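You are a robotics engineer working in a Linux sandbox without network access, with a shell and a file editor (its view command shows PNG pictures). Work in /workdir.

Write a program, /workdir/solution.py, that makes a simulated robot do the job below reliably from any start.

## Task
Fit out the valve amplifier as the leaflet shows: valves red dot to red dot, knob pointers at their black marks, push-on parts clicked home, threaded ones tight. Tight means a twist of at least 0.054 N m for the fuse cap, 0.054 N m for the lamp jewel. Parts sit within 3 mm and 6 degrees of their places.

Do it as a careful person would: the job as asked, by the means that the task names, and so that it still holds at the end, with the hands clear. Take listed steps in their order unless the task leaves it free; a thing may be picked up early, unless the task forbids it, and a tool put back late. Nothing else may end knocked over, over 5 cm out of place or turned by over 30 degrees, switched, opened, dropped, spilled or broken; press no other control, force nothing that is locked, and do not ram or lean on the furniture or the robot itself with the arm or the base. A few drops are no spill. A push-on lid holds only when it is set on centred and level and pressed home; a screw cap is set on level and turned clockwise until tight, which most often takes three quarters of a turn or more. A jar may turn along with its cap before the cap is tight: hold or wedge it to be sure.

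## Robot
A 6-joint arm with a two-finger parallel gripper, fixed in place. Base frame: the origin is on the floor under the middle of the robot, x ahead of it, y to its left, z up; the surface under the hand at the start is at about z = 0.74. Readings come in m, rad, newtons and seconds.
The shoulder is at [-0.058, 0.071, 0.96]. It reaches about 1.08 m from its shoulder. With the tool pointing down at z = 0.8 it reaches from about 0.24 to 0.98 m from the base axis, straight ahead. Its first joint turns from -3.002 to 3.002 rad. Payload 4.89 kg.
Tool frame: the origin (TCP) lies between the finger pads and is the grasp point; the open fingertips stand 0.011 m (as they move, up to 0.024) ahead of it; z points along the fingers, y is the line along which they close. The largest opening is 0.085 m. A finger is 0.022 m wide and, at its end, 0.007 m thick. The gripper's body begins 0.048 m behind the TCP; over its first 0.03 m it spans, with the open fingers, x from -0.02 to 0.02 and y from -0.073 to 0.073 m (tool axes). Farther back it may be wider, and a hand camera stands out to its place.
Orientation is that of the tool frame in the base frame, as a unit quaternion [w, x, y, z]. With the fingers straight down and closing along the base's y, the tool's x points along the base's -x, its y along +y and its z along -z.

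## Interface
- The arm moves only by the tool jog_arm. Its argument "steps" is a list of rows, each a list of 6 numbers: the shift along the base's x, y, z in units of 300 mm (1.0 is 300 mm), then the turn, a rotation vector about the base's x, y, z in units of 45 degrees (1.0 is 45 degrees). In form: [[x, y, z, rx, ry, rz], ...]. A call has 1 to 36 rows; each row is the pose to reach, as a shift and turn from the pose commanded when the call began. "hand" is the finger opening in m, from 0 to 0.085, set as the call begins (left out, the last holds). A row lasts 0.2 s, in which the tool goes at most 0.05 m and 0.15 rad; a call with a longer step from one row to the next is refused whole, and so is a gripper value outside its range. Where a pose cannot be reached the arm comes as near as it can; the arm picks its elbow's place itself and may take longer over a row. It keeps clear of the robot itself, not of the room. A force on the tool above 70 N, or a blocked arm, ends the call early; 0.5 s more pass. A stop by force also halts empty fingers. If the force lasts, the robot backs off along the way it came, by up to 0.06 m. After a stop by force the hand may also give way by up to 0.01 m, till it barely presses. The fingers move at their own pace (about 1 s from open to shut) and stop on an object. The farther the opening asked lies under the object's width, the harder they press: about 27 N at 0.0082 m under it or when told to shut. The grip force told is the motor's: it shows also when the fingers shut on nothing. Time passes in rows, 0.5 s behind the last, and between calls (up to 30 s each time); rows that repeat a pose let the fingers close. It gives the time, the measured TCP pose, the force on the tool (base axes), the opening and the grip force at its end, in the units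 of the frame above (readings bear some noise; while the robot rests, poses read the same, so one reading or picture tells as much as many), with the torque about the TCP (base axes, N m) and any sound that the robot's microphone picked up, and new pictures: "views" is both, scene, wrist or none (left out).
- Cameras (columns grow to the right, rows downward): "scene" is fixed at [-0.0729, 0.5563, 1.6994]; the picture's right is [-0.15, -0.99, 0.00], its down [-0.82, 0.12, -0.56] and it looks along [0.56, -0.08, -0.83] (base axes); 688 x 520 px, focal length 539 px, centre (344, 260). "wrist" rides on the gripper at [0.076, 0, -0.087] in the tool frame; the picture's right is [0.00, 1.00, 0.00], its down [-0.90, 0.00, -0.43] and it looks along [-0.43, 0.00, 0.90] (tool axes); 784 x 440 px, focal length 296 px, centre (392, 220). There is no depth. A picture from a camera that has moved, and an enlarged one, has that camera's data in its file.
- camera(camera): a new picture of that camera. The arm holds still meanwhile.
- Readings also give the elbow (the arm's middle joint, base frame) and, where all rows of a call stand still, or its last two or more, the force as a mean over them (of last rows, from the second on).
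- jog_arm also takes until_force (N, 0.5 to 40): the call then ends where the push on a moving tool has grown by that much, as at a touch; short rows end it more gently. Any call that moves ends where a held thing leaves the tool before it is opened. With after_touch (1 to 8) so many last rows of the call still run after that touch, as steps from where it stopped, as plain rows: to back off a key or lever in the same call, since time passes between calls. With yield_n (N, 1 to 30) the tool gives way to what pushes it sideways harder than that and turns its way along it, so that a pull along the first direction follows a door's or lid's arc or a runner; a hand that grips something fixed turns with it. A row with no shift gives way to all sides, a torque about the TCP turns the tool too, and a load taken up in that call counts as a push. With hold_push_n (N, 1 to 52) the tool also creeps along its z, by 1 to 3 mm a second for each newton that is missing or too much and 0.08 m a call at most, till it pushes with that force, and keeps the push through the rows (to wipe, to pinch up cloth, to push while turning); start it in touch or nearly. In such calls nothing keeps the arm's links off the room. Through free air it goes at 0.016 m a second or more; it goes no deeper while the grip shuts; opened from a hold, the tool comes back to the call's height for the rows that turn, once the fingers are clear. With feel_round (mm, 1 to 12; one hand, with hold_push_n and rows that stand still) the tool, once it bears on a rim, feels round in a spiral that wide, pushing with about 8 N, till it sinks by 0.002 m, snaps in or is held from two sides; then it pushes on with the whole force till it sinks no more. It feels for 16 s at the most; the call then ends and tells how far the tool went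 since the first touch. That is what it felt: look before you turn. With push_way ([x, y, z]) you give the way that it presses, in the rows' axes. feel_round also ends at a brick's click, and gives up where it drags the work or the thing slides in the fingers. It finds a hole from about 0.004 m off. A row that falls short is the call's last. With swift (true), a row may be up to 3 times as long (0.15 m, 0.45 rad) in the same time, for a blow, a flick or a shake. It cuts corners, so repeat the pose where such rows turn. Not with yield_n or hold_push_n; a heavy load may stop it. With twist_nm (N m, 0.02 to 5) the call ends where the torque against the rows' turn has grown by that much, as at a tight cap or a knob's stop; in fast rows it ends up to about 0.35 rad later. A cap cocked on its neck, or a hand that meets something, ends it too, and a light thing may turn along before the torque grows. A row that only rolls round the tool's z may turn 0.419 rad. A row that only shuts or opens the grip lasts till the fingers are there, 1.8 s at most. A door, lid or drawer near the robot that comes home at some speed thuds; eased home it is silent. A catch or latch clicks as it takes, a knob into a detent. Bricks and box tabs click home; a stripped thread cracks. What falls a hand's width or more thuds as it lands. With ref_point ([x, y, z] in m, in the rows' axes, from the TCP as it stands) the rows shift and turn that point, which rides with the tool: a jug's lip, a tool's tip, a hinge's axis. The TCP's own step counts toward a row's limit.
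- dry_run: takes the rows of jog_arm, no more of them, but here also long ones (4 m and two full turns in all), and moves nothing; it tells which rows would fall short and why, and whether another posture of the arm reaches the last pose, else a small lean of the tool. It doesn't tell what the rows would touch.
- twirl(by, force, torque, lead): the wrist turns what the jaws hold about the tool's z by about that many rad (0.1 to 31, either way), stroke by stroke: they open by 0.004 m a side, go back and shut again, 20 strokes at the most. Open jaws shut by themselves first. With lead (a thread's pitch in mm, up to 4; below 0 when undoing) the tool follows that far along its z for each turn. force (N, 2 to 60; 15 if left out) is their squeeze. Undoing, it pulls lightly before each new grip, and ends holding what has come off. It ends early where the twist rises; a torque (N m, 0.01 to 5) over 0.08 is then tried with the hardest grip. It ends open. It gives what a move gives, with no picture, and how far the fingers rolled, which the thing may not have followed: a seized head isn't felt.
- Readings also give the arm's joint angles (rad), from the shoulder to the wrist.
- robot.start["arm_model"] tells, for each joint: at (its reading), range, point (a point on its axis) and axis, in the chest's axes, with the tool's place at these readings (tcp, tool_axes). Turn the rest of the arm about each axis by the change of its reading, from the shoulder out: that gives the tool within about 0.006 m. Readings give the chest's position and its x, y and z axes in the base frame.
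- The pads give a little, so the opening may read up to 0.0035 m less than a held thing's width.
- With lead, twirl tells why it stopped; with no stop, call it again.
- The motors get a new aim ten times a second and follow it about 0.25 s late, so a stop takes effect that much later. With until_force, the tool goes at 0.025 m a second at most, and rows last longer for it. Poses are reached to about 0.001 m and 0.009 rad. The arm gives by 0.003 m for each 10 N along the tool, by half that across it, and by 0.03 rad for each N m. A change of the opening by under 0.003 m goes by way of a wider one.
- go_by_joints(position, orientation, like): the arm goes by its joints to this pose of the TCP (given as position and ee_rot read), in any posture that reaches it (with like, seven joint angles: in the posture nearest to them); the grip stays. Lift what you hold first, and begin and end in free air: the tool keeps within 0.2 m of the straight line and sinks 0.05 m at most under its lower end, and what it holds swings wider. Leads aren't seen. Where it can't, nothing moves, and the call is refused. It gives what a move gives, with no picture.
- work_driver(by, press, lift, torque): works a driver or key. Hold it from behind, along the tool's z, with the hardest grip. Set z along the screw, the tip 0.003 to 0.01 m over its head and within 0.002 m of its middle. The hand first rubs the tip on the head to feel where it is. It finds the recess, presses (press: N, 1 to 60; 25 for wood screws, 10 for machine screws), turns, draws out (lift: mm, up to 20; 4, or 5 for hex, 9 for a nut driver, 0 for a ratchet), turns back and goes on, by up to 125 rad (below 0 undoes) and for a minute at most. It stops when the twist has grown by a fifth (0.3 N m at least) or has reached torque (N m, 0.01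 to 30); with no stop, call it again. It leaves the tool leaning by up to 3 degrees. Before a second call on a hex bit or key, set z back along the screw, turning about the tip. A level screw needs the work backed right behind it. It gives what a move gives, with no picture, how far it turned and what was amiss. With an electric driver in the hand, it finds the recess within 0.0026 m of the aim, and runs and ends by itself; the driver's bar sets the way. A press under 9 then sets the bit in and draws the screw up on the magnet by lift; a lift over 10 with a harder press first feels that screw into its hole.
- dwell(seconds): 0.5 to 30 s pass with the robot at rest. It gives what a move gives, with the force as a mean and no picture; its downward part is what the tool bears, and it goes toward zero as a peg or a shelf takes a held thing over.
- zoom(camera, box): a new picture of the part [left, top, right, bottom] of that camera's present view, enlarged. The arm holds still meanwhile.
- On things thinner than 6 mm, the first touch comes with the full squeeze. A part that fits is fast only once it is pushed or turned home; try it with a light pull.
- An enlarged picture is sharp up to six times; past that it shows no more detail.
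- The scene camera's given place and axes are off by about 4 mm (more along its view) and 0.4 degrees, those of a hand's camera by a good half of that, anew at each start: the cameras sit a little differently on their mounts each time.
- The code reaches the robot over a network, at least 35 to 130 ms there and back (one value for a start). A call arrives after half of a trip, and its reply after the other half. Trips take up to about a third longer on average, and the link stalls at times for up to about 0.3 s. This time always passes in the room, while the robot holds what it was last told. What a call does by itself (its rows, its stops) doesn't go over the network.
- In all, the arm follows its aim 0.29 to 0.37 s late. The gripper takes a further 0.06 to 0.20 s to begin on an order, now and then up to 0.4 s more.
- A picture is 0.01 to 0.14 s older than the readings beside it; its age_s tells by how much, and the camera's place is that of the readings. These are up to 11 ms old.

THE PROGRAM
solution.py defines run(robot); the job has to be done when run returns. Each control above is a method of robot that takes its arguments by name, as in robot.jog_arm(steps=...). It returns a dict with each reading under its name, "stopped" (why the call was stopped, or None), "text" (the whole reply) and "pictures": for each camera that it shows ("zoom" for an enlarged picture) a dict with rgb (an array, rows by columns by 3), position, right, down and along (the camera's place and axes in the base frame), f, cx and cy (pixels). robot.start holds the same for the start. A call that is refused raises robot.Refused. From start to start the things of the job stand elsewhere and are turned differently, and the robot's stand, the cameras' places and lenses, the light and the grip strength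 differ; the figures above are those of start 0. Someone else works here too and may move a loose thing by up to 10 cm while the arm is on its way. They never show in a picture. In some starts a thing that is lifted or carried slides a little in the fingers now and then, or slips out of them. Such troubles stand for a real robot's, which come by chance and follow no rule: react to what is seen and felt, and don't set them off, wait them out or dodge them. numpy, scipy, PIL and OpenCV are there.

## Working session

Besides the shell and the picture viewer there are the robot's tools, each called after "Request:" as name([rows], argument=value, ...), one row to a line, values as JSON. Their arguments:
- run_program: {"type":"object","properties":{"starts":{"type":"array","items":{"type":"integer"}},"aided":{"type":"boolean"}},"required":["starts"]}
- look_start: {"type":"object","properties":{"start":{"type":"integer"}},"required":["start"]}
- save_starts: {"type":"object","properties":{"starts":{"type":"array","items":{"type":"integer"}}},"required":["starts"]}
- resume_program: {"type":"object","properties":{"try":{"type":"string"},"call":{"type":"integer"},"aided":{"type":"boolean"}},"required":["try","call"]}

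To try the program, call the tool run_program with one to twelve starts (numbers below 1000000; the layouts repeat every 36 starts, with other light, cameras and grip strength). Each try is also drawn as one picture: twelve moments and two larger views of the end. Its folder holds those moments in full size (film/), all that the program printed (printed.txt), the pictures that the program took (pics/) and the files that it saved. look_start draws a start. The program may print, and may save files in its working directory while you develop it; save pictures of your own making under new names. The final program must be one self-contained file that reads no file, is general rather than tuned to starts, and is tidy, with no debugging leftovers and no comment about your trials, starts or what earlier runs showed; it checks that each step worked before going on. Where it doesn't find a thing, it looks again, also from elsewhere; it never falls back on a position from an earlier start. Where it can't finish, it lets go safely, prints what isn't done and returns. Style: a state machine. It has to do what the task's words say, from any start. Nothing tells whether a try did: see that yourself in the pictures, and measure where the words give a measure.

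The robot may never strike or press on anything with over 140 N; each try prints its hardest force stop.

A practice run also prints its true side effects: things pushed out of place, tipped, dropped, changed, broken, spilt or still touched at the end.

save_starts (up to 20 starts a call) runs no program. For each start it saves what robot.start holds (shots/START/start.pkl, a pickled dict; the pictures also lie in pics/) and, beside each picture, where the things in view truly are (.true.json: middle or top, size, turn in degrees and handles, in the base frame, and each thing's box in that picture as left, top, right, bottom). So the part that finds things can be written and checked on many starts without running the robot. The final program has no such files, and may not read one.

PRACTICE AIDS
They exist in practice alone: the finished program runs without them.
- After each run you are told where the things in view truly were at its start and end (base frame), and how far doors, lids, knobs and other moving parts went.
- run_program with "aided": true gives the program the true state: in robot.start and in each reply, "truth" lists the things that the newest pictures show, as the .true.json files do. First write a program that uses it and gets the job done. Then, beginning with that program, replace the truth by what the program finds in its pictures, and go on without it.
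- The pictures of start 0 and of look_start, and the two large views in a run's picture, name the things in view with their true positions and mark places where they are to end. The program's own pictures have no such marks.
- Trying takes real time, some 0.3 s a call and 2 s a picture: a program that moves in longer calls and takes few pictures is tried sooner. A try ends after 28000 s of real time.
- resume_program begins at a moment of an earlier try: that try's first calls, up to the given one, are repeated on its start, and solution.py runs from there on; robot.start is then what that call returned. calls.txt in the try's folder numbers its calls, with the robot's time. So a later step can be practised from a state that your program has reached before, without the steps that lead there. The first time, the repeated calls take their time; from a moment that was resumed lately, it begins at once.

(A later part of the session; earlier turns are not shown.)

Request:
run_program(starts=[193,180,181,182,183,184,185,186,188,189,190,191])

```text
start 193: the program ran to its end; ended at 1263 s after 568 calls; force stops 0; side effects: none; picture: runs/017_start193/film.png
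truly, at the start (base frame, m): amplifier chassis middle [0.251, 0.75, 0.805], turned -103.0 degrees; small valve middle [-0.049, 0.539, 0.766], turned -92.0 degrees; valve shield middle [0.049, 0.53, 0.769], turned 93.0 degrees; small valve middle [-0.15, 0.574, 0.766], turned 172.0 degrees; valve shield middle [0.033, 0.582, 0.769], turned 164.0 degrees; small valve middle [-0.017, 0.717, 0.766], turned -161.0 degrees; valve shield middle [0.029, 0.663, 0.769], turned 28.0 degrees; output valve middle [0.449, 0.665, 0.788], turned -30.0 degrees; output valve middle [0.449, 0.727, 0.788], turned 45.0 degrees; rectifier valve middle [0.451, 0.533, 0.756], turned -102.0 degrees; pointer knob middle [0.541, 0.564, 0.748], turned 175.0 degrees; pointer knob middle [0.611, 0.809, 0.748], turned 132.0 degrees; pointer knob middle [0.456, 0.871, 0.748], turned 58.0 degrees; fuse cap middle [0.542, 0.621, 0.751], turned -169.0 degrees; lamp jewel middle [0.521, 0.475, 0.749], turned -3.0 degrees; valve holder middle [0.449, 0.665, 0.753], turned 0.0 degrees
truly, at the end (base frame, m): amplifier chassis middle [0.251, 0.75, 0.805], turned -104.0 degrees; small valve middle [0.281, 0.908, 0.826], turned -104.0 degrees; valve shield middle [0.255, 0.801, 0.831], turned 50.0 degrees; small valve middle [0.255, 0.801, 0.826], turned -105.0 degrees; valve shield middle [0.268, 0.854, 0.831], turned 11.0 degrees; small valve middle [0.267, 0.854, 0.826], turned -104.0 degrees; valve shield middle [0.281, 0.908, 0.831], turned 75.0 degrees; output valve middle [0.223, 0.669, 0.841], turned -102.0 degrees; output valve middle [0.239, 0.733, 0.841], turned -103.0 degrees; rectifier valve middle [0.208, 0.606, 0.85], turned -104.0 degrees; pointer knob middle [0.192, 0.787, 0.809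], turned -103.0 degrees; pointer knob middle [0.205, 0.84, 0.809], turned -103.0 degrees; pointer knob middle [0.218, 0.894, 0.809], turned -103.0 degrees; fuse cap middle [0.167, 0.693, 0.823], turned 168.0 degrees; lamp jewel middle [0.15, 0.62, 0.812], turned -47.0 degrees; valve holder middle [0.449, 0.665, 0.753], turned 0.0 degrees
Trouble: the hand could not get to its place
Trouble: the hand could not get to its place

start 180: the program ran to its end; ended at 1045 s after 463 calls; force stops 0; side effects: none; picture: runs/017_start180/film.png
truly, at the start (base frame, m): amplifier chassis middle [0.659, 0.451, 0.805], turned -131.0 degrees; glass fuse middle [0.273, 0.681, 0.76], turned -35.0 degrees; small valve middle [0.169, 0.607, 0.766], turned -96.0 degrees; valve shield middle [0.418, 0.701, 0.769], turned 109.0 degrees; small valve middle [0.351, 0.549, 0.766], turned 131.0 degrees; valve shield middle [0.202, 0.769, 0.769], turned -27.0 degrees; small valve middle [0.298, 0.647, 0.766], turned -133.0 degrees; valve shield middle [0.416, 0.535, 0.769], turned -51.0 degrees; output valve middle [0.652, 0.209, 0.788], turned -82.0 degrees; output valve middle [0.807, 0.304, 0.782], turned -67.0 degrees; rectifier valve middle [0.603, 0.171, 0.797], turned -37.0 degrees; pointer knob middle [0.71, 0.014, 0.748], turned 8.0 degrees; pointer knob middle [0.791, 0.14, 0.748], turned -166.0 degrees; pointer knob middle [0.785, 0.073, 0.748], turned 26.0 degrees; fuse cap middle [0.642, 0.087, 0.751], turned 169.0 degrees; valve holder middle [0.23, 0.62, 0.753], turned -35.0 degrees
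truly, at the end (base frame, m): amplifier chassis middle [0.659, 0.451, 0.805], turned -131.0 degrees; small valve middle [0.686, 0.494, 0.826], turned -131.0 degrees; valve shield middle [0.722, 0.536, 0.831], turned 17.0 degrees; small valve middle [0.758, 0.578, 0.826], turned -130.0 degrees; valve shield middle [0.686, 0.494, 0.831], turned -158.0 degrees; small valve middle [0.722, 0.536, 0.826], turned -130.0 degrees; valve shield middle [0.758, 0.577, 0.831], turned -72.0 degrees; output valve middle [0.597, 0.393, 0.841], turned -131.0 degrees; output valve middle [0.64, 0.441, 0.841], turned -131.0 degrees; rectifier valve middle [0.554, 0.344, 0.85], turned -131.0 degrees; pointer knob middle [0.624, 0.511, 0.809], turned -132.0 degrees; pointer knob middle [0.696, 0.594, 0.809], turned -131.0 degrees; pointer knob middle [0.66, 0.553, 0.809], turned -131.0 degrees; fuse cap middle [0.558, 0.44, 0.823], turned 118.0 degrees; lamp jewel middle [0.509, 0.383, 0.812], turned -157.0 degrees; valve holder middle [0.652, 0.209, 0.753], turned -52.0 degrees

start 181: the program ran to its end; ended at 1062 s after 490 calls; force stops 0; side effects: none; picture: runs/017_start181/film.png
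truly, at the start (base frame, m): amplifier chassis middle [0.608, -0.467, 0.805], turned -138.0 degrees; small valve middle [0.705, -0.121, 0.766], turned -8.0 degrees; valve shield middle [0.891, -0.138, 0.769], turned -4.0 degrees; small valve middle [0.829, -0.155, 0.766], turned -163.0 degrees; valve shield middle [0.638, -0.205, 0.769], turned 14.0 degrees; small valve middle [0.836, -0.205, 0.766], turned 38.0 degrees; valve shield middle [0.758, -0.079, 0.769], turned -116.0 degrees; output valve middle [0.4, -0.611, 0.788], turned -165.0 degrees; output valve middle [0.475, -0.728, 0.782], turned -169.0 degrees; rectifier valve middle [0.331, -0.495, 0.756], turned -75.0 degrees; pointer knob middle [0.213, -0.653, 0.748], turned 26.0 degrees; pointer knob middle [0.31, -0.663, 0.748], turned -17.0 degrees; pointer knob middle [0.419, -0.802, 0.748], turned -125.0 degrees; fuse cap middle [0.551, -0.257, 0.751], turned 43.0 degrees; lamp jewel middle [0.454, -0.359, 0.749], turned 19.0 degrees; valve holder middle [0.808, -0.273, 0.753], turned -128.0 degrees
truly, at the end (base frame, m): amplifier chassis middle [0.607, -0.466, 0.805], turned -138.0 degrees; small valve middle [0.68, -0.39, 0.826], turned -139.0 degrees; valve shield middle [0.639, -0.427, 0.831], turned -22.0 degrees; small valve middle [0.64, -0.427, 0.826], turned -138.0 degrees; valve shield middle [0.721, -0.353, 0.831], turned -14.0 degrees; small valve middle [0.721, -0.353, 0.826], turned -138.0 degrees; valve shield middle [0.68, -0.39, 0.831], turned -134.0 degrees; output valve middle [0.587, -0.474, 0.841], turned -138.0 degrees; output valve middle [0.539, -0.517, 0.841], turned -138.0 degrees; rectifier valve middle [0.49, -0.56, 0.85], turned -138.0 degrees; pointer knob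 middle [0.58, -0.402, 0.809], turned -138.0 degrees; pointer knob middle [0.662, -0.329, 0.809], turned -138.0 degrees; pointer knob middle [0.621, -0.366, 0.809], turned -138.0 degrees; fuse cap middle [0.506, -0.466, 0.823], turned -35.0 degrees; lamp jewel middle [0.45, -0.516, 0.812], turned -34.0 degrees; valve holder middle [0.808, -0.273, 0.753], turned -128.0 degrees

start 182: the program ran to its end; ended at 1135 s after 523 calls; force stops 0; side effects: none; picture: runs/017_start182/film.png
truly, at the start (base frame, m): amplifier chassis middle [0.823, -0.05, 0.805], turned -174.0 degrees; glass fuse middle [0.691, 0.132, 0.76], turned -122.0 degrees; small valve middle [0.568, 0.208, 0.779], turned -97.0 degrees; valve shield middle [0.653, 0.298, 0.769], turned 6.0 degrees; small valve middle [0.667, 0.193, 0.766], turned -147.0 degrees; valve shield middle [0.838, 0.459, 0.769], turned 152.0 degrees; small valve middle [0.73, 0.153, 0.766], turned -167.0 degrees; valve shield middle [0.615, 0.408, 0.769], turned -55.0 degrees; output valve middle [0.77, -0.223, 0.788], turned -121.0 degrees; output valve middle [0.858, -0.299, 0.782], turned 72.0 degrees; rectifier valve middle [0.708, -0.223, 0.797], turned -76.0 degrees; pointer knob middle [0.627, -0.253, 0.748], turned -135.0 degrees; pointer knob middle [0.63, -0.332, 0.748], turned 24.0 degrees; pointer knob middle [0.689, -0.369, 0.748], turned -82.0 degrees; fuse cap middle [0.867, -0.355, 0.751], turned 6.0 degrees; lamp jewel middle [0.514, -0.176, 0.749], turned 130.0 degrees
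truly, at the end (base frame, m): amplifier chassis middle [0.823, -0.05, 0.805], turned -174.0 degrees; small valve middle [0.873, -0.037, 0.826], turned -174.0 degrees; valve shield middle [0.982, -0.026, 0.831], turned 32.0 degrees; small valve middle [0.927, -0.032, 0.826], turned -174.0 degrees; valve shield middle [0.927, -0.032, 0.831], turned 98.0 degrees; small valve middle [0.982, -0.026, 0.826], turned -175.0 degrees; valve shield middle [0.872, -0.037, 0.831], turned -109.0 degrees; output valve middle [0.803, -0.044, 0.841], turned -174.0 degrees; output valve middle [0.738, -0.051, 0.841], turned -174.0 degrees; rectifier valve middle [0.673, -0.058, 0.85], turned -174.0 degrees; pointer knob middle [0.948, 0.029, 0.809], turned -174.0 degrees; pointer knob middle [0.893, 0.023, 0.809], turned -174.0 degrees; pointer knob middle [0.839, 0.018, 0.809], turned -174.0 degrees; fuse cap middle [0.742, 0.01, 0.823], turned -58.0 degrees; lamp jewel middle [0.667, 0.002, 0.812], turned 5.0 degrees; valve holder middle [0.77, -0.223, 0.753], turned -91.0 degrees
Trouble: the pointer knob is no longer in its place

start 183: the program ran to its end; ended at 61 s after 36 calls; force stops 0; side effects: none; picture: runs/017_start183/film.png
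truly, at the start (base frame, m): amplifier chassis middle [0.396, -0.52, 0.805], turned -138.0 degrees; small valve middle [0.377, -0.343, 0.766], turned 28.0 degrees; valve shield middle [0.309, -0.374, 0.769], turned -39.0 degrees; small valve middle [0.528, -0.313, 0.766], turned 29.0 degrees; valve shield middle [0.468, -0.197, 0.769], turned 159.0 degrees; small valve middle [0.62, -0.318, 0.779], turned -80.0 degrees; valve shield middle [0.621, -0.153, 0.769], turned 145.0 degrees; output valve middle [0.188, -0.682, 0.788], turned -165.0 degrees; output valve middle [0.368, -0.808, 0.782], turned 133.0 degrees; rectifier valve middle [0.05, -0.663, 0.756], turned 45.0 degrees; pointer knob middle [0.006, -0.691, 0.748], turned -99.0 degrees; pointer knob middle [0.219, -0.798, 0.748], turned -148.0 degrees; pointer knob middle [0.057, -0.743, 0.748], turned -120.0 degrees; fuse cap middle [0.141, -0.716, 0.751], turned -30.0 degrees; lamp jewel middle [0.075, -0.804, 0.749], turned 100.0 degrees; valve holder middle [0.188, -0.682, 0.753], turned -135.0 degrees
truly, at the end (base frame, m): amplifier chassis middle [0.396, -0.52, 0.805], turned -138.0 degrees; small valve middle [0.377, -0.343, 0.766], turned 28.0 degrees; valve shield middle [0.309, -0.374, 0.769], turned -39.0 degrees; small valve middle [0.528, -0.313, 0.766], turned 29.0 degrees; valve shield middle [0.468, -0.197, 0.769], turned 159.0 degrees; small valve middle [0.62, -0.318, 0.779], turned -80.0 degrees; valve shield middle [0.621, -0.153, 0.769], turned 145.0 degrees; output valve middle [0.188, -0.682, 0.788], turned -165.0 degrees; output valve middle [0.368, -0.808, 0.782], turned 133.0 degrees; rectifier valve middle [0.05, -0.663, 0.756], turned 45.0 degrees; pointer knob middle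 [0.006, -0.691, 0.748], turned -99.0 degrees; pointer knob middle [0.219, -0.798, 0.748], turned -148.0 degrees; pointer knob middle [0.057, -0.743, 0.748], turned -120.0 degrees; fuse cap middle [0.141, -0.716, 0.751], turned -30.0 degrees; lamp jewel middle [0.075, -0.804, 0.749], turned 100.0 degrees; valve holder middle [0.188, -0.682, 0.753], turned -135.0 degrees
Trouble: the chassis was not found
Trouble: the chassis was not found
Trouble: the chassis was not found
Trouble: the chassis was not found
Trouble: the chassis was not found
Not done: small valve
Not done: small valve
Not done: small valve
Not done: valve shield
Not done: valve shield
Not done: valve shield
Not done: output valve
Not done: output valve
Not done: rectifier valve
Not done: glass fuse
Not done: fuse cap
Not done: lamp jewel
Not done: pointer knob
Not done: pointer knob
Not done: pointer knob

start 184: the program ran to its end; ended at 1290 s after 548 calls; force stops 0; side effects: none; picture: runs/017_start184/film.png
truly, at the start (base frame, m): amplifier chassis middle [0.679, -0.321, 0.805], turned -3.0 degrees; glass fuse middle [0.694, 0.018, 0.76], turned -96.0 degrees; small valve middle [0.551, -0.065, 0.766], turned -131.0 degrees; valve shield middle [0.632, -0.145, 0.769], turned -89.0 degrees; small valve middle [0.615, -0.013, 0.766], turned -176.0 degrees; valve shield middle [0.596, 0.114, 0.769], turned -60.0 degrees; small valve middle [0.73, -0.048, 0.766], turned 22.0 degrees; valve shield middle [0.662, 0.225, 0.769], turned 156.0 degrees; output valve middle [0.652, -0.488, 0.788], turned -123.0 degrees; output valve middle [0.894, -0.476, 0.782], turned 24.0 degrees; rectifier valve middle [0.59, -0.484, 0.797], turned -78.0 degrees; pointer knob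 middle [0.498, -0.665, 0.748], turned 59.0 degrees; pointer knob middle [0.741, -0.584, 0.748], turned 143.0 degrees; fuse cap middle [0.845, -0.602, 0.751], turned 14.0 degrees; valve holder middle [0.619, 0.026, 0.753], turned -96.0 degrees; leaflet middle [0.902, 0.077, 0.873], turned -92.0 degrees
truly, at the end (base frame, m): amplifier chassis middle [0.679, -0.321, 0.805], turned -3.0 degrees; small valve middle [0.519, -0.321, 0.826], turned -3.0 degrees; valve shield middle [0.519, -0.321, 0.831], turned -71.0 degrees; small valve middle [0.573, -0.324, 0.826], turned -3.0 degrees; valve shield middle [0.574, -0.324, 0.831], turned -162.0 degrees; small valve middle [0.628, -0.327, 0.826], turned -2.0 degrees; valve shield middle [0.628, -0.327, 0.831], turned 173.0 degrees; output valve middle [0.698, -0.33, 0.841], turned -2.0 degrees; output valve middle [0.763, -0.334, 0.841], turned -3.0 degrees; rectifier valve middle [0.828, -0.337, 0.85], turned -3.0 degrees; pointer knob middle [0.598, -0.383, 0.809], turned -3.0 degrees; pointer knob middle [0.543, -0.38, 0.809], turned -3.0 degrees; pointer knob middle [0.653, -0.386, 0.809], turned -3.0 degrees; fuse cap middle [0.75, -0.393, 0.823], turned 141.0 degrees; lamp jewel middle [0.825, -0.397, 0.812], turned 87.0 degrees; valve holder middle [0.652, -0.488, 0.753], turned -93.0 degrees

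start 185: the program ran to its end; ended at 1009 s after 469 calls; force stops 0; side effects: none; picture: runs/017_start185/film.png
truly, at the start (base frame, m): amplifier chassis middle [0.694, 0.231, 0.805], turned -135.0 degrees; glass fuse middle [0.5, 0.47, 0.76], turned -40.0 degrees; small valve middle [0.365, 0.323, 0.766], turned -136.0 degrees; valve shield middle [0.435, 0.208, 0.769], turned -164.0 degrees; small valve middle [0.363, 0.484, 0.766], turned 46.0 degrees; valve shield middle [0.346, 0.426, 0.769], turned -10.0 degrees; small valve middle [0.442, 0.461, 0.766], turned -28.0 degrees; valve shield middle [0.271, 0.336, 0.769], turned 165.0 degrees; output valve middle [0.878, 0.128, 0.788], turned -73.0 degrees; output valve middle [0.92, 0.174, 0.788], turned 2.0 degrees; rectifier valve middle [0.836, 0.083, 0.797], turned -28.0 degrees; pointer knob middle [1.02, -0.071, 0.748], turned -101.0 degrees; pointer knob middle [0.78, -0.038, 0.748], turned -80.0 degrees; pointer knob middle [0.993, 0.21, 0.748], turned -101.0 degrees; fuse cap middle [0.85, -0.031, 0.751], turned -30.0 degrees; lamp jewel middle [0.902, 0.045, 0.749], turned 72.0 degrees
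truly, at the end (base frame, m): amplifier chassis middle [0.694, 0.231, 0.805], turned -135.0 degrees; small valve middle [0.763, 0.311, 0.826], turned -135.0 degrees; valve shield middle [0.802, 0.35, 0.831], turned 81.0 degrees; small valve middle [0.724, 0.273, 0.826], turned -134.0 degrees; valve shield middle [0.763, 0.311, 0.831], turned -85.0 degrees; small valve middle [0.801, 0.35, 0.826], turned -134.0 degrees; valve shield middle [0.724, 0.272, 0.831], turned 50.0 degrees; output valve middle [0.674, 0.223, 0.841], turned -135.0 degrees; output valve middle [0.628, 0.177, 0.841], turned -135.0 degrees; rectifier valve middle [0.582, 0.131, 0.85], turned -135.0 degrees; pointer knob middle [0.663, 0.294, 0.809], turned -135.0 degrees; pointer knob middle [0.702, 0.332, 0.809], turned -135.0 degrees; pointer knob middle [0.741, 0.371, 0.809], turned -135.0 degrees; fuse cap middle [0.593, 0.227, 0.823], turned -95.0 degrees; lamp jewel middle [0.54, 0.174, 0.812], turned -9.0 degrees; valve holder middle [0.878, 0.128, 0.753], turned -43.0 degrees

start 186: the program ran to its end; ended at 1084 s after 477 calls; force stops 0; side effects: none; picture: runs/017_start186/film.png
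truly, at the start (base frame, m): amplifier chassis middle [0.577, 0.456, 0.805], turned -52.0 degrees; small valve middle [0.299, 0.658, 0.766], turned 68.0 degrees; valve shield middle [0.169, 0.61, 0.769], turned -161.0 degrees; small valve middle [0.353, 0.63, 0.779], turned -85.0 degrees; valve shield middle [0.332, 0.818, 0.769], turned 122.0 degrees; small valve middle [0.472, 0.689, 0.766], turned 152.0 degrees; valve shield middle [0.384, 0.762, 0.769], turned -30.0 degrees; output valve middle [0.752, 0.259, 0.788], turned -75.0 degrees; output valve middle [0.845, 0.488, 0.782], turned 37.0 degrees; rectifier valve middle [0.625, 0.161, 0.756], turned 71.0 degrees; pointer knob middle [0.753, 0.151, 0.748], turned 22.0 degrees; pointer knob middle [0.879, 0.199, 0.748], turned -48.0 degrees; fuse cap middle [0.864, 0.073, 0.751], turned 63.0 degrees; lamp jewel middle [0.394, 0.391, 0.749], turned 8.0 degrees; valve holder middle [0.752, 0.259, 0.753], turned -45.0 degrees
truly, at the end (base frame, m): amplifier chassis middle [0.577, 0.456, 0.805], turned -52.0 degrees; small valve middle [0.539, 0.49, 0.826], turned -52.0 degrees; valve shield middle [0.54, 0.49, 0.831], turned 87.0 degrees; small valve middle [0.506, 0.533, 0.826], turned -52.0 degrees; valve shield middle [0.506, 0.533, 0.831], turned 130.0 degrees; small valve middle [0.471, 0.577, 0.826], turned -52.0 degrees; valve shield middle [0.472, 0.576, 0.831], turned -162.0 degrees; output valve middle [0.583, 0.435, 0.841], turned -52.0 degrees; output valve middle [0.623, 0.384, 0.841], turned -51.0 degrees; rectifier valve middle [0.663, 0.333, 0.85], turned -53.0 degrees; pointer knob middle [0.443, 0.519, 0.809], turned -52.0 degrees; pointer knob middle [0.511, 0.432, 0.809], turned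 -52.0 degrees; pointer knob middle [0.477, 0.475, 0.809], turned -52.0 degrees; fuse cap middle [0.57, 0.355, 0.823], turned 98.0 degrees; lamp jewel middle [0.616, 0.296, 0.812], turned 16.0 degrees; leaflet middle [0.554, 0.827, 0.873], turned -43.0 degrees

start 188: the program ran to its end; ended at 1730 s after 792 calls; force stops 0; side effects: none; picture: runs/017_start188/film.png
truly, at the start (base frame, m): amplifier chassis middle [0.853, -0.196, 0.805], turned -95.0 degrees; small valve middle [0.708, -0.024, 0.766], turned -101.0 degrees; valve shield middle [0.651, 0.163, 0.769], turned 15.0 degrees; small valve middle [0.819, 0.101, 0.779], turned -131.0 degrees; valve shield middle [0.668, 0.097, 0.769], turned 93.0 degrees; small valve middle [0.89, 0.06, 0.766], turned 135.0 degrees; valve shield middle [0.704, 0.177, 0.769], turned 56.0 degrees; output valve middle [0.766, -0.548, 0.782], turned 64.0 degrees; output valve middle [0.958, -0.519, 0.782], turned 123.0 degrees; rectifier valve middle [0.763, -0.456, 0.797], turned -73.0 degrees; pointer knob middle [0.639, -0.496, 0.748], turned 105.0 degrees; pointer knob middle [0.708, -0.621, 0.748], turned 46.0 degrees; pointer knob middle [0.864, -0.568, 0.748], turned -52.0 degrees; fuse cap middle [0.63, -0.299, 0.751], turned -88.0 degrees; lamp jewel middle [0.636, -0.584, 0.749], turned -28.0 degrees
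truly, at the end (base frame, m): amplifier chassis middle [0.853, -0.196, 0.805], turned -95.0 degrees; valve shield middle [0.85, -0.145, 0.831], turned -50.0 degrees; small valve middle [0.85, -0.146, 0.826], turned -95.0 degrees; valve shield middle [0.86, -0.036, 0.831], turned -62.0 degrees; valve shield middle [0.855, -0.091, 0.831], turned 70.0 degrees; output valve middle [0.837, -0.28, 0.841], turned -95.0 degrees; output valve middle [0.843, -0.215, 0.841], turned -97.0 degrees; rectifier valve middle [0.831, -0.345, 0.85], turned -94.0 degrees; pointer knob middle [0.639, -0.496, 0.748], turned 105.0 degrees; pointer knob middle [0.708, -0.621, 0.748], turned 46.0 degrees; pointer knob middle [0.864, -0.568, 0.748], turned -52.0 degrees; fuse cap middle [0.778, -0.264, 0.823], turned -123.0 degrees; lamp jewel middle [0.771, -0.339, 0.815], turned -65.0 degrees; valve holder middle [0.825, -0.454, 0.753], turned -88.0 degrees
Trouble: the lamp jewel does not go into its place
Trouble: no lamp jewel was found
Trouble: no lamp jewel was found
Trouble: no lamp jewel was found
Trouble: no lamp jewel was found
Not done: lamp jewel
Not done: pointer knob
Not done: pointer knob
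Not done: pointer knob

start 189: the program ran to its end; ended at 1109 s after 473 calls; force stops 0; side effects: none; picture: runs/017_start189/film.png
truly, at the start (base frame, m): amplifier chassis middle [0.634, 0.386, 0.805], turned 118.0 degrees; glass fuse middle [0.526, 0.662, 0.76], turned -45.0 degrees; small valve middle [0.377, 0.561, 0.766], turned -48.0 degrees; valve shield middle [0.319, 0.525, 0.769], turned -29.0 degrees; small valve middle [0.393, 0.675, 0.766], turned 73.0 degrees; valve shield middle [0.251, 0.603, 0.769], turned 28.0 degrees; small valve middle [0.455, 0.669, 0.766], turned 41.0 degrees; valve shield middle [0.412, 0.737, 0.769], turned 37.0 degrees; output valve middle [0.813, 0.179, 0.788], turned -78.0 degrees; output valve middle [0.938, 0.296, 0.782], turned -3.0 degrees; rectifier valve middle [0.767, 0.138, 0.797], turned -33.0 degrees; pointer knob middle [0.945, 0.216, 0.748], turned -50.0 degrees; pointer knob middle [0.857, 0.082, 0.748], turned 19.0 degrees; pointer knob middle [0.989, 0.395, 0.748], turned -44.0 degrees; fuse cap middle [1.007, 0.14, 0.751], turned 68.0 degrees; lamp jewel middle [0.96, 0.167, 0.749], turned 29.0 degrees
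truly, at the end (base frame, m): amplifier chassis middle [0.634, 0.386, 0.805], turned 118.0 degrees; small valve middle [0.715, 0.248, 0.826], turned 118.0 degrees; valve shield middle [0.715, 0.248, 0.831], turned 98.0 degrees; small valve middle [0.664, 0.345, 0.826], turned 116.0 degrees; valve shield middle [0.664, 0.345, 0.831], turned 155.0 degrees; small valve middle [0.69, 0.297, 0.826], turned 118.0 degrees; valve shield middle [0.689, 0.297, 0.831], turned -146.0 degrees; output valve middle [0.632, 0.408, 0.841], turned 118.0 degrees; output valve middle [0.602, 0.465, 0.841], turned 117.0 degrees; rectifier valve middle [0.572, 0.523, 0.85], turned 118.0 degrees; pointer knob middle [0.753, 0.3, 0.809], turned 117.0 degrees; pointer knob middle [0.703, 0.397, 0.809], turned 117.0 degrees; pointer knob middle [0.728, 0.348, 0.809], turned 118.0 degrees; fuse cap middle [0.66, 0.484, 0.823], turned -65.0 degrees; lamp jewel middle [0.625, 0.551, 0.812], turned 25.0 degrees; valve holder middle [0.813, 0.179, 0.753], turned -48.0 degrees

start 190: the program ran to its end; ended at 1071 s after 484 calls; force stops 0; side effects: none; picture: runs/017_start190/film.png
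truly, at the start (base frame, m): amplifier chassis middle [0.541, -0.374, 0.805], turned -143.0 degrees; small valve middle [0.611, -0.053, 0.779], turned -104.0 degrees; valve shield middle [0.834, -0.16, 0.769], turned 38.0 degrees; small valve middle [0.69, -0.116, 0.779], turned 14.0 degrees; valve shield middle [0.732, -0.011, 0.769], turned -128.0 degrees; small valve middle [0.73, -0.191, 0.766], turned -26.0 degrees; valve shield middle [0.806, -0.009, 0.769], turned -131.0 degrees; output valve middle [0.387, -0.587, 0.788], turned -164.0 degrees; output valve middle [0.431, -0.63, 0.788], turned -89.0 degrees; rectifier valve middle [0.206, -0.434, 0.756], turned -27.0 degrees; pointer knob middle [0.292, -0.614, 0.748], turned -81.0 degrees; pointer knob middle [0.186, -0.684, 0.748], turned -49.0 degrees; pointer knob middle [0.409, -0.726, 0.748], turned 0.0 degrees; fuse cap middle [0.282, -0.486, 0.751], turned 44.0 degrees; lamp jewel middle [0.423, -0.265, 0.749], turned 147.0 degrees; valve holder middle [0.387, -0.587, 0.753], turned -134.0 degrees
truly, at the end (base frame, m): amplifier chassis middle [0.541, -0.374, 0.805], turned -143.0 degrees; small valve middle [0.576, -0.338, 0.826], turned -143.0 degrees; valve shield middle [0.664, -0.271, 0.831], turned 165.0 degrees; small valve middle [0.62, -0.304, 0.826], turned -143.0 degrees; valve shield middle [0.62, -0.304, 0.831], turned 145.0 degrees; small valve middle [0.664, -0.271, 0.826], turned -143.0 degrees; valve shield middle [0.576, -0.338, 0.831], turned 146.0 degrees; output valve middle [0.521, -0.38, 0.841], turned -144.0 degrees; output valve middle [0.469, -0.419, 0.841], turned -143.0 degrees; rectifier valve middle [0.417, -0.458, 0.85], turned -143.0 degrees; pointer knob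 middle [0.607, -0.242, 0.809], turned -143.0 degrees; pointer knob middle [0.519, -0.308, 0.809], turned -143.0 degrees; pointer knob middle [0.563, -0.275, 0.809], turned -143.0 degrees; fuse cap middle [0.44, -0.365, 0.823], turned -29.0 degrees; lamp jewel middle [0.381, -0.41, 0.812], turned 54.0 degrees; valve holder middle [0.387, -0.587, 0.753], turned -134.0 degrees

start 191: the program ran to its end; ended at 725 s after 358 calls; force stops 0; side effects: none; picture: runs/017_start191/film.png
truly, at the start (base frame, m): amplifier chassis middle [0.444, -0.413, 0.805], turned -140.0 degrees; small valve middle [0.575, -0.172, 0.779], turned -106.0 degrees; valve shield middle [0.676, -0.061, 0.769], turned -27.0 degrees; small valve middle [0.612, -0.204, 0.779], turned -171.0 degrees; valve shield middle [0.727, -0.163, 0.769], turned -8.0 degrees; small valve middle [0.711, -0.285, 0.766], turned -174.0 degrees; valve shield middle [0.764, -0.045, 0.769], turned 24.0 degrees; output valve middle [0.274, -0.645, 0.788], turned -172.0 degrees; output valve middle [0.312, -0.694, 0.788], turned -97.0 degrees; rectifier valve middle [0.097, -0.573, 0.756], turned -151.0 degrees; pointer knob middle [0.148, -0.792, 0.748], turned -52.0 degrees; pointer knob middle [0.15, -0.682, 0.748], turned -149.0 degrees; pointer knob middle [0.251, -0.75, 0.748], turned 68.0 degrees; fuse cap middle [0.32, -0.28, 0.751], turned -91.0 degrees; lamp jewel middle [0.41, -0.662, 0.749], turned -103.0 degrees; valve holder middle [0.274, -0.645, 0.753], turned -142.0 degrees
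truly, at the end (base frame, m): amplifier chassis middle [0.444, -0.413, 0.805], turned -140.0 degrees; valve shield middle [0.519, -0.339, 0.831], turned 133.0 degrees; valve shield middle [0.561, -0.304, 0.831], turned -47.0 degrees; valve shield middle [0.477, -0.375, 0.831], turned -66.0 degrees; output valve middle [0.424, -0.42, 0.841], turned -140.0 degrees; output valve middle [0.374, -0.462, 0.841], turned -139.0 degrees; rectifier valve middle [0.097, -0.573, 0.756], turned -151.0 degrees; pointer knob middle [0.148, -0.792, 0.748], turned -52.0 degrees; pointer knob middle [0.15, -0.682, 0.748], turned -149.0 degrees; pointer knob middle [0.251, -0.75, 0.748], turned 68.0 degrees; fuse cap middle [0.32, -0.28, 0.751], turned -91.0 degrees; lamp jewel middle [0.41, -0.662, 0.749], turned -103.0 degrees; valve holder middle [0.274, -0.645, 0.753], turned -142.0 degrees
Trouble: the hand could not get to its place
Trouble: the hand could not get to its place
Trouble: the hand could not get to its place
Trouble: the hand could not get to its place
Trouble: the hand could not get to its place
Not done: rectifier valve
Not done: glass fuse
Not done: fuse cap
Not done: lamp jewel
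Not done: pointer knob
Not done: pointer knob
Not done: pointer knob
```

```bash
cd /workdir && ls dev dev/src runs | head -100 && wc -l dev/src/*.py
```

```text
dev:
ana.py
ana2.py
base0.py
build.sh
calib0.pkl
calib0.py
circ0.py
exp1.py
exp2.py
exp3.py
expA.py
expB.py
expC.py
fake.py
hand0.py
known.py
layout.py
lib.py
load.py
log.txt
mont.py
old_solution_014.py
overview.py
plan_test.py
rec.py
rect0.py
src
src_ctx3
sub.py
t_157.py
t_cap.py
t_col.py
t_easel.py
t_find.py
t_held.py
t_hover.py
t_lab.py
t_ly.py
t_ly2.py
t_mean.py
t_meas.py
t_prof.py
t_sheet.py
t_sheet2.py
t_stage.py
t_surv.py
t_sys.py
table0.py
table1.py
table2.py
tables.pkl

dev/src:
00_head.py
10_geometry.py
20_world.py
30_plan.py
40_arm.py
50_view.py
55_find.py
60_measure.py
70_eyes.py
80_job.py

runs:
002_start1
005_start4
006_start10
007_start10
007_start12
007_start27
007_start28
008_start10
009_start10
009_start12
010_start12
011_start43
011_start69
012_start43
012_start49
012_start67
012_start69
013_start46
013_start48
013_start69
014_start109
014_start112
014_start115
014_start116
014_start117
014_start121
014_start123
014_start125
014_start130
014_start138
014_start140
014_start142
015_start109
016_start151
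   65 dev/src/00_head.py
  141 dev/src/10_geometry.py
  131 dev/src/20_world.py
  261 dev/src/30_plan.py
   81 dev/src/40_arm.py
  187 dev/src/50_view.py
  233 dev/src/55_find.py
  127 dev/src/60_measure.py
  163 dev/src/70_eyes.py
  285 dev/src/80_job.py
 1674 total
```

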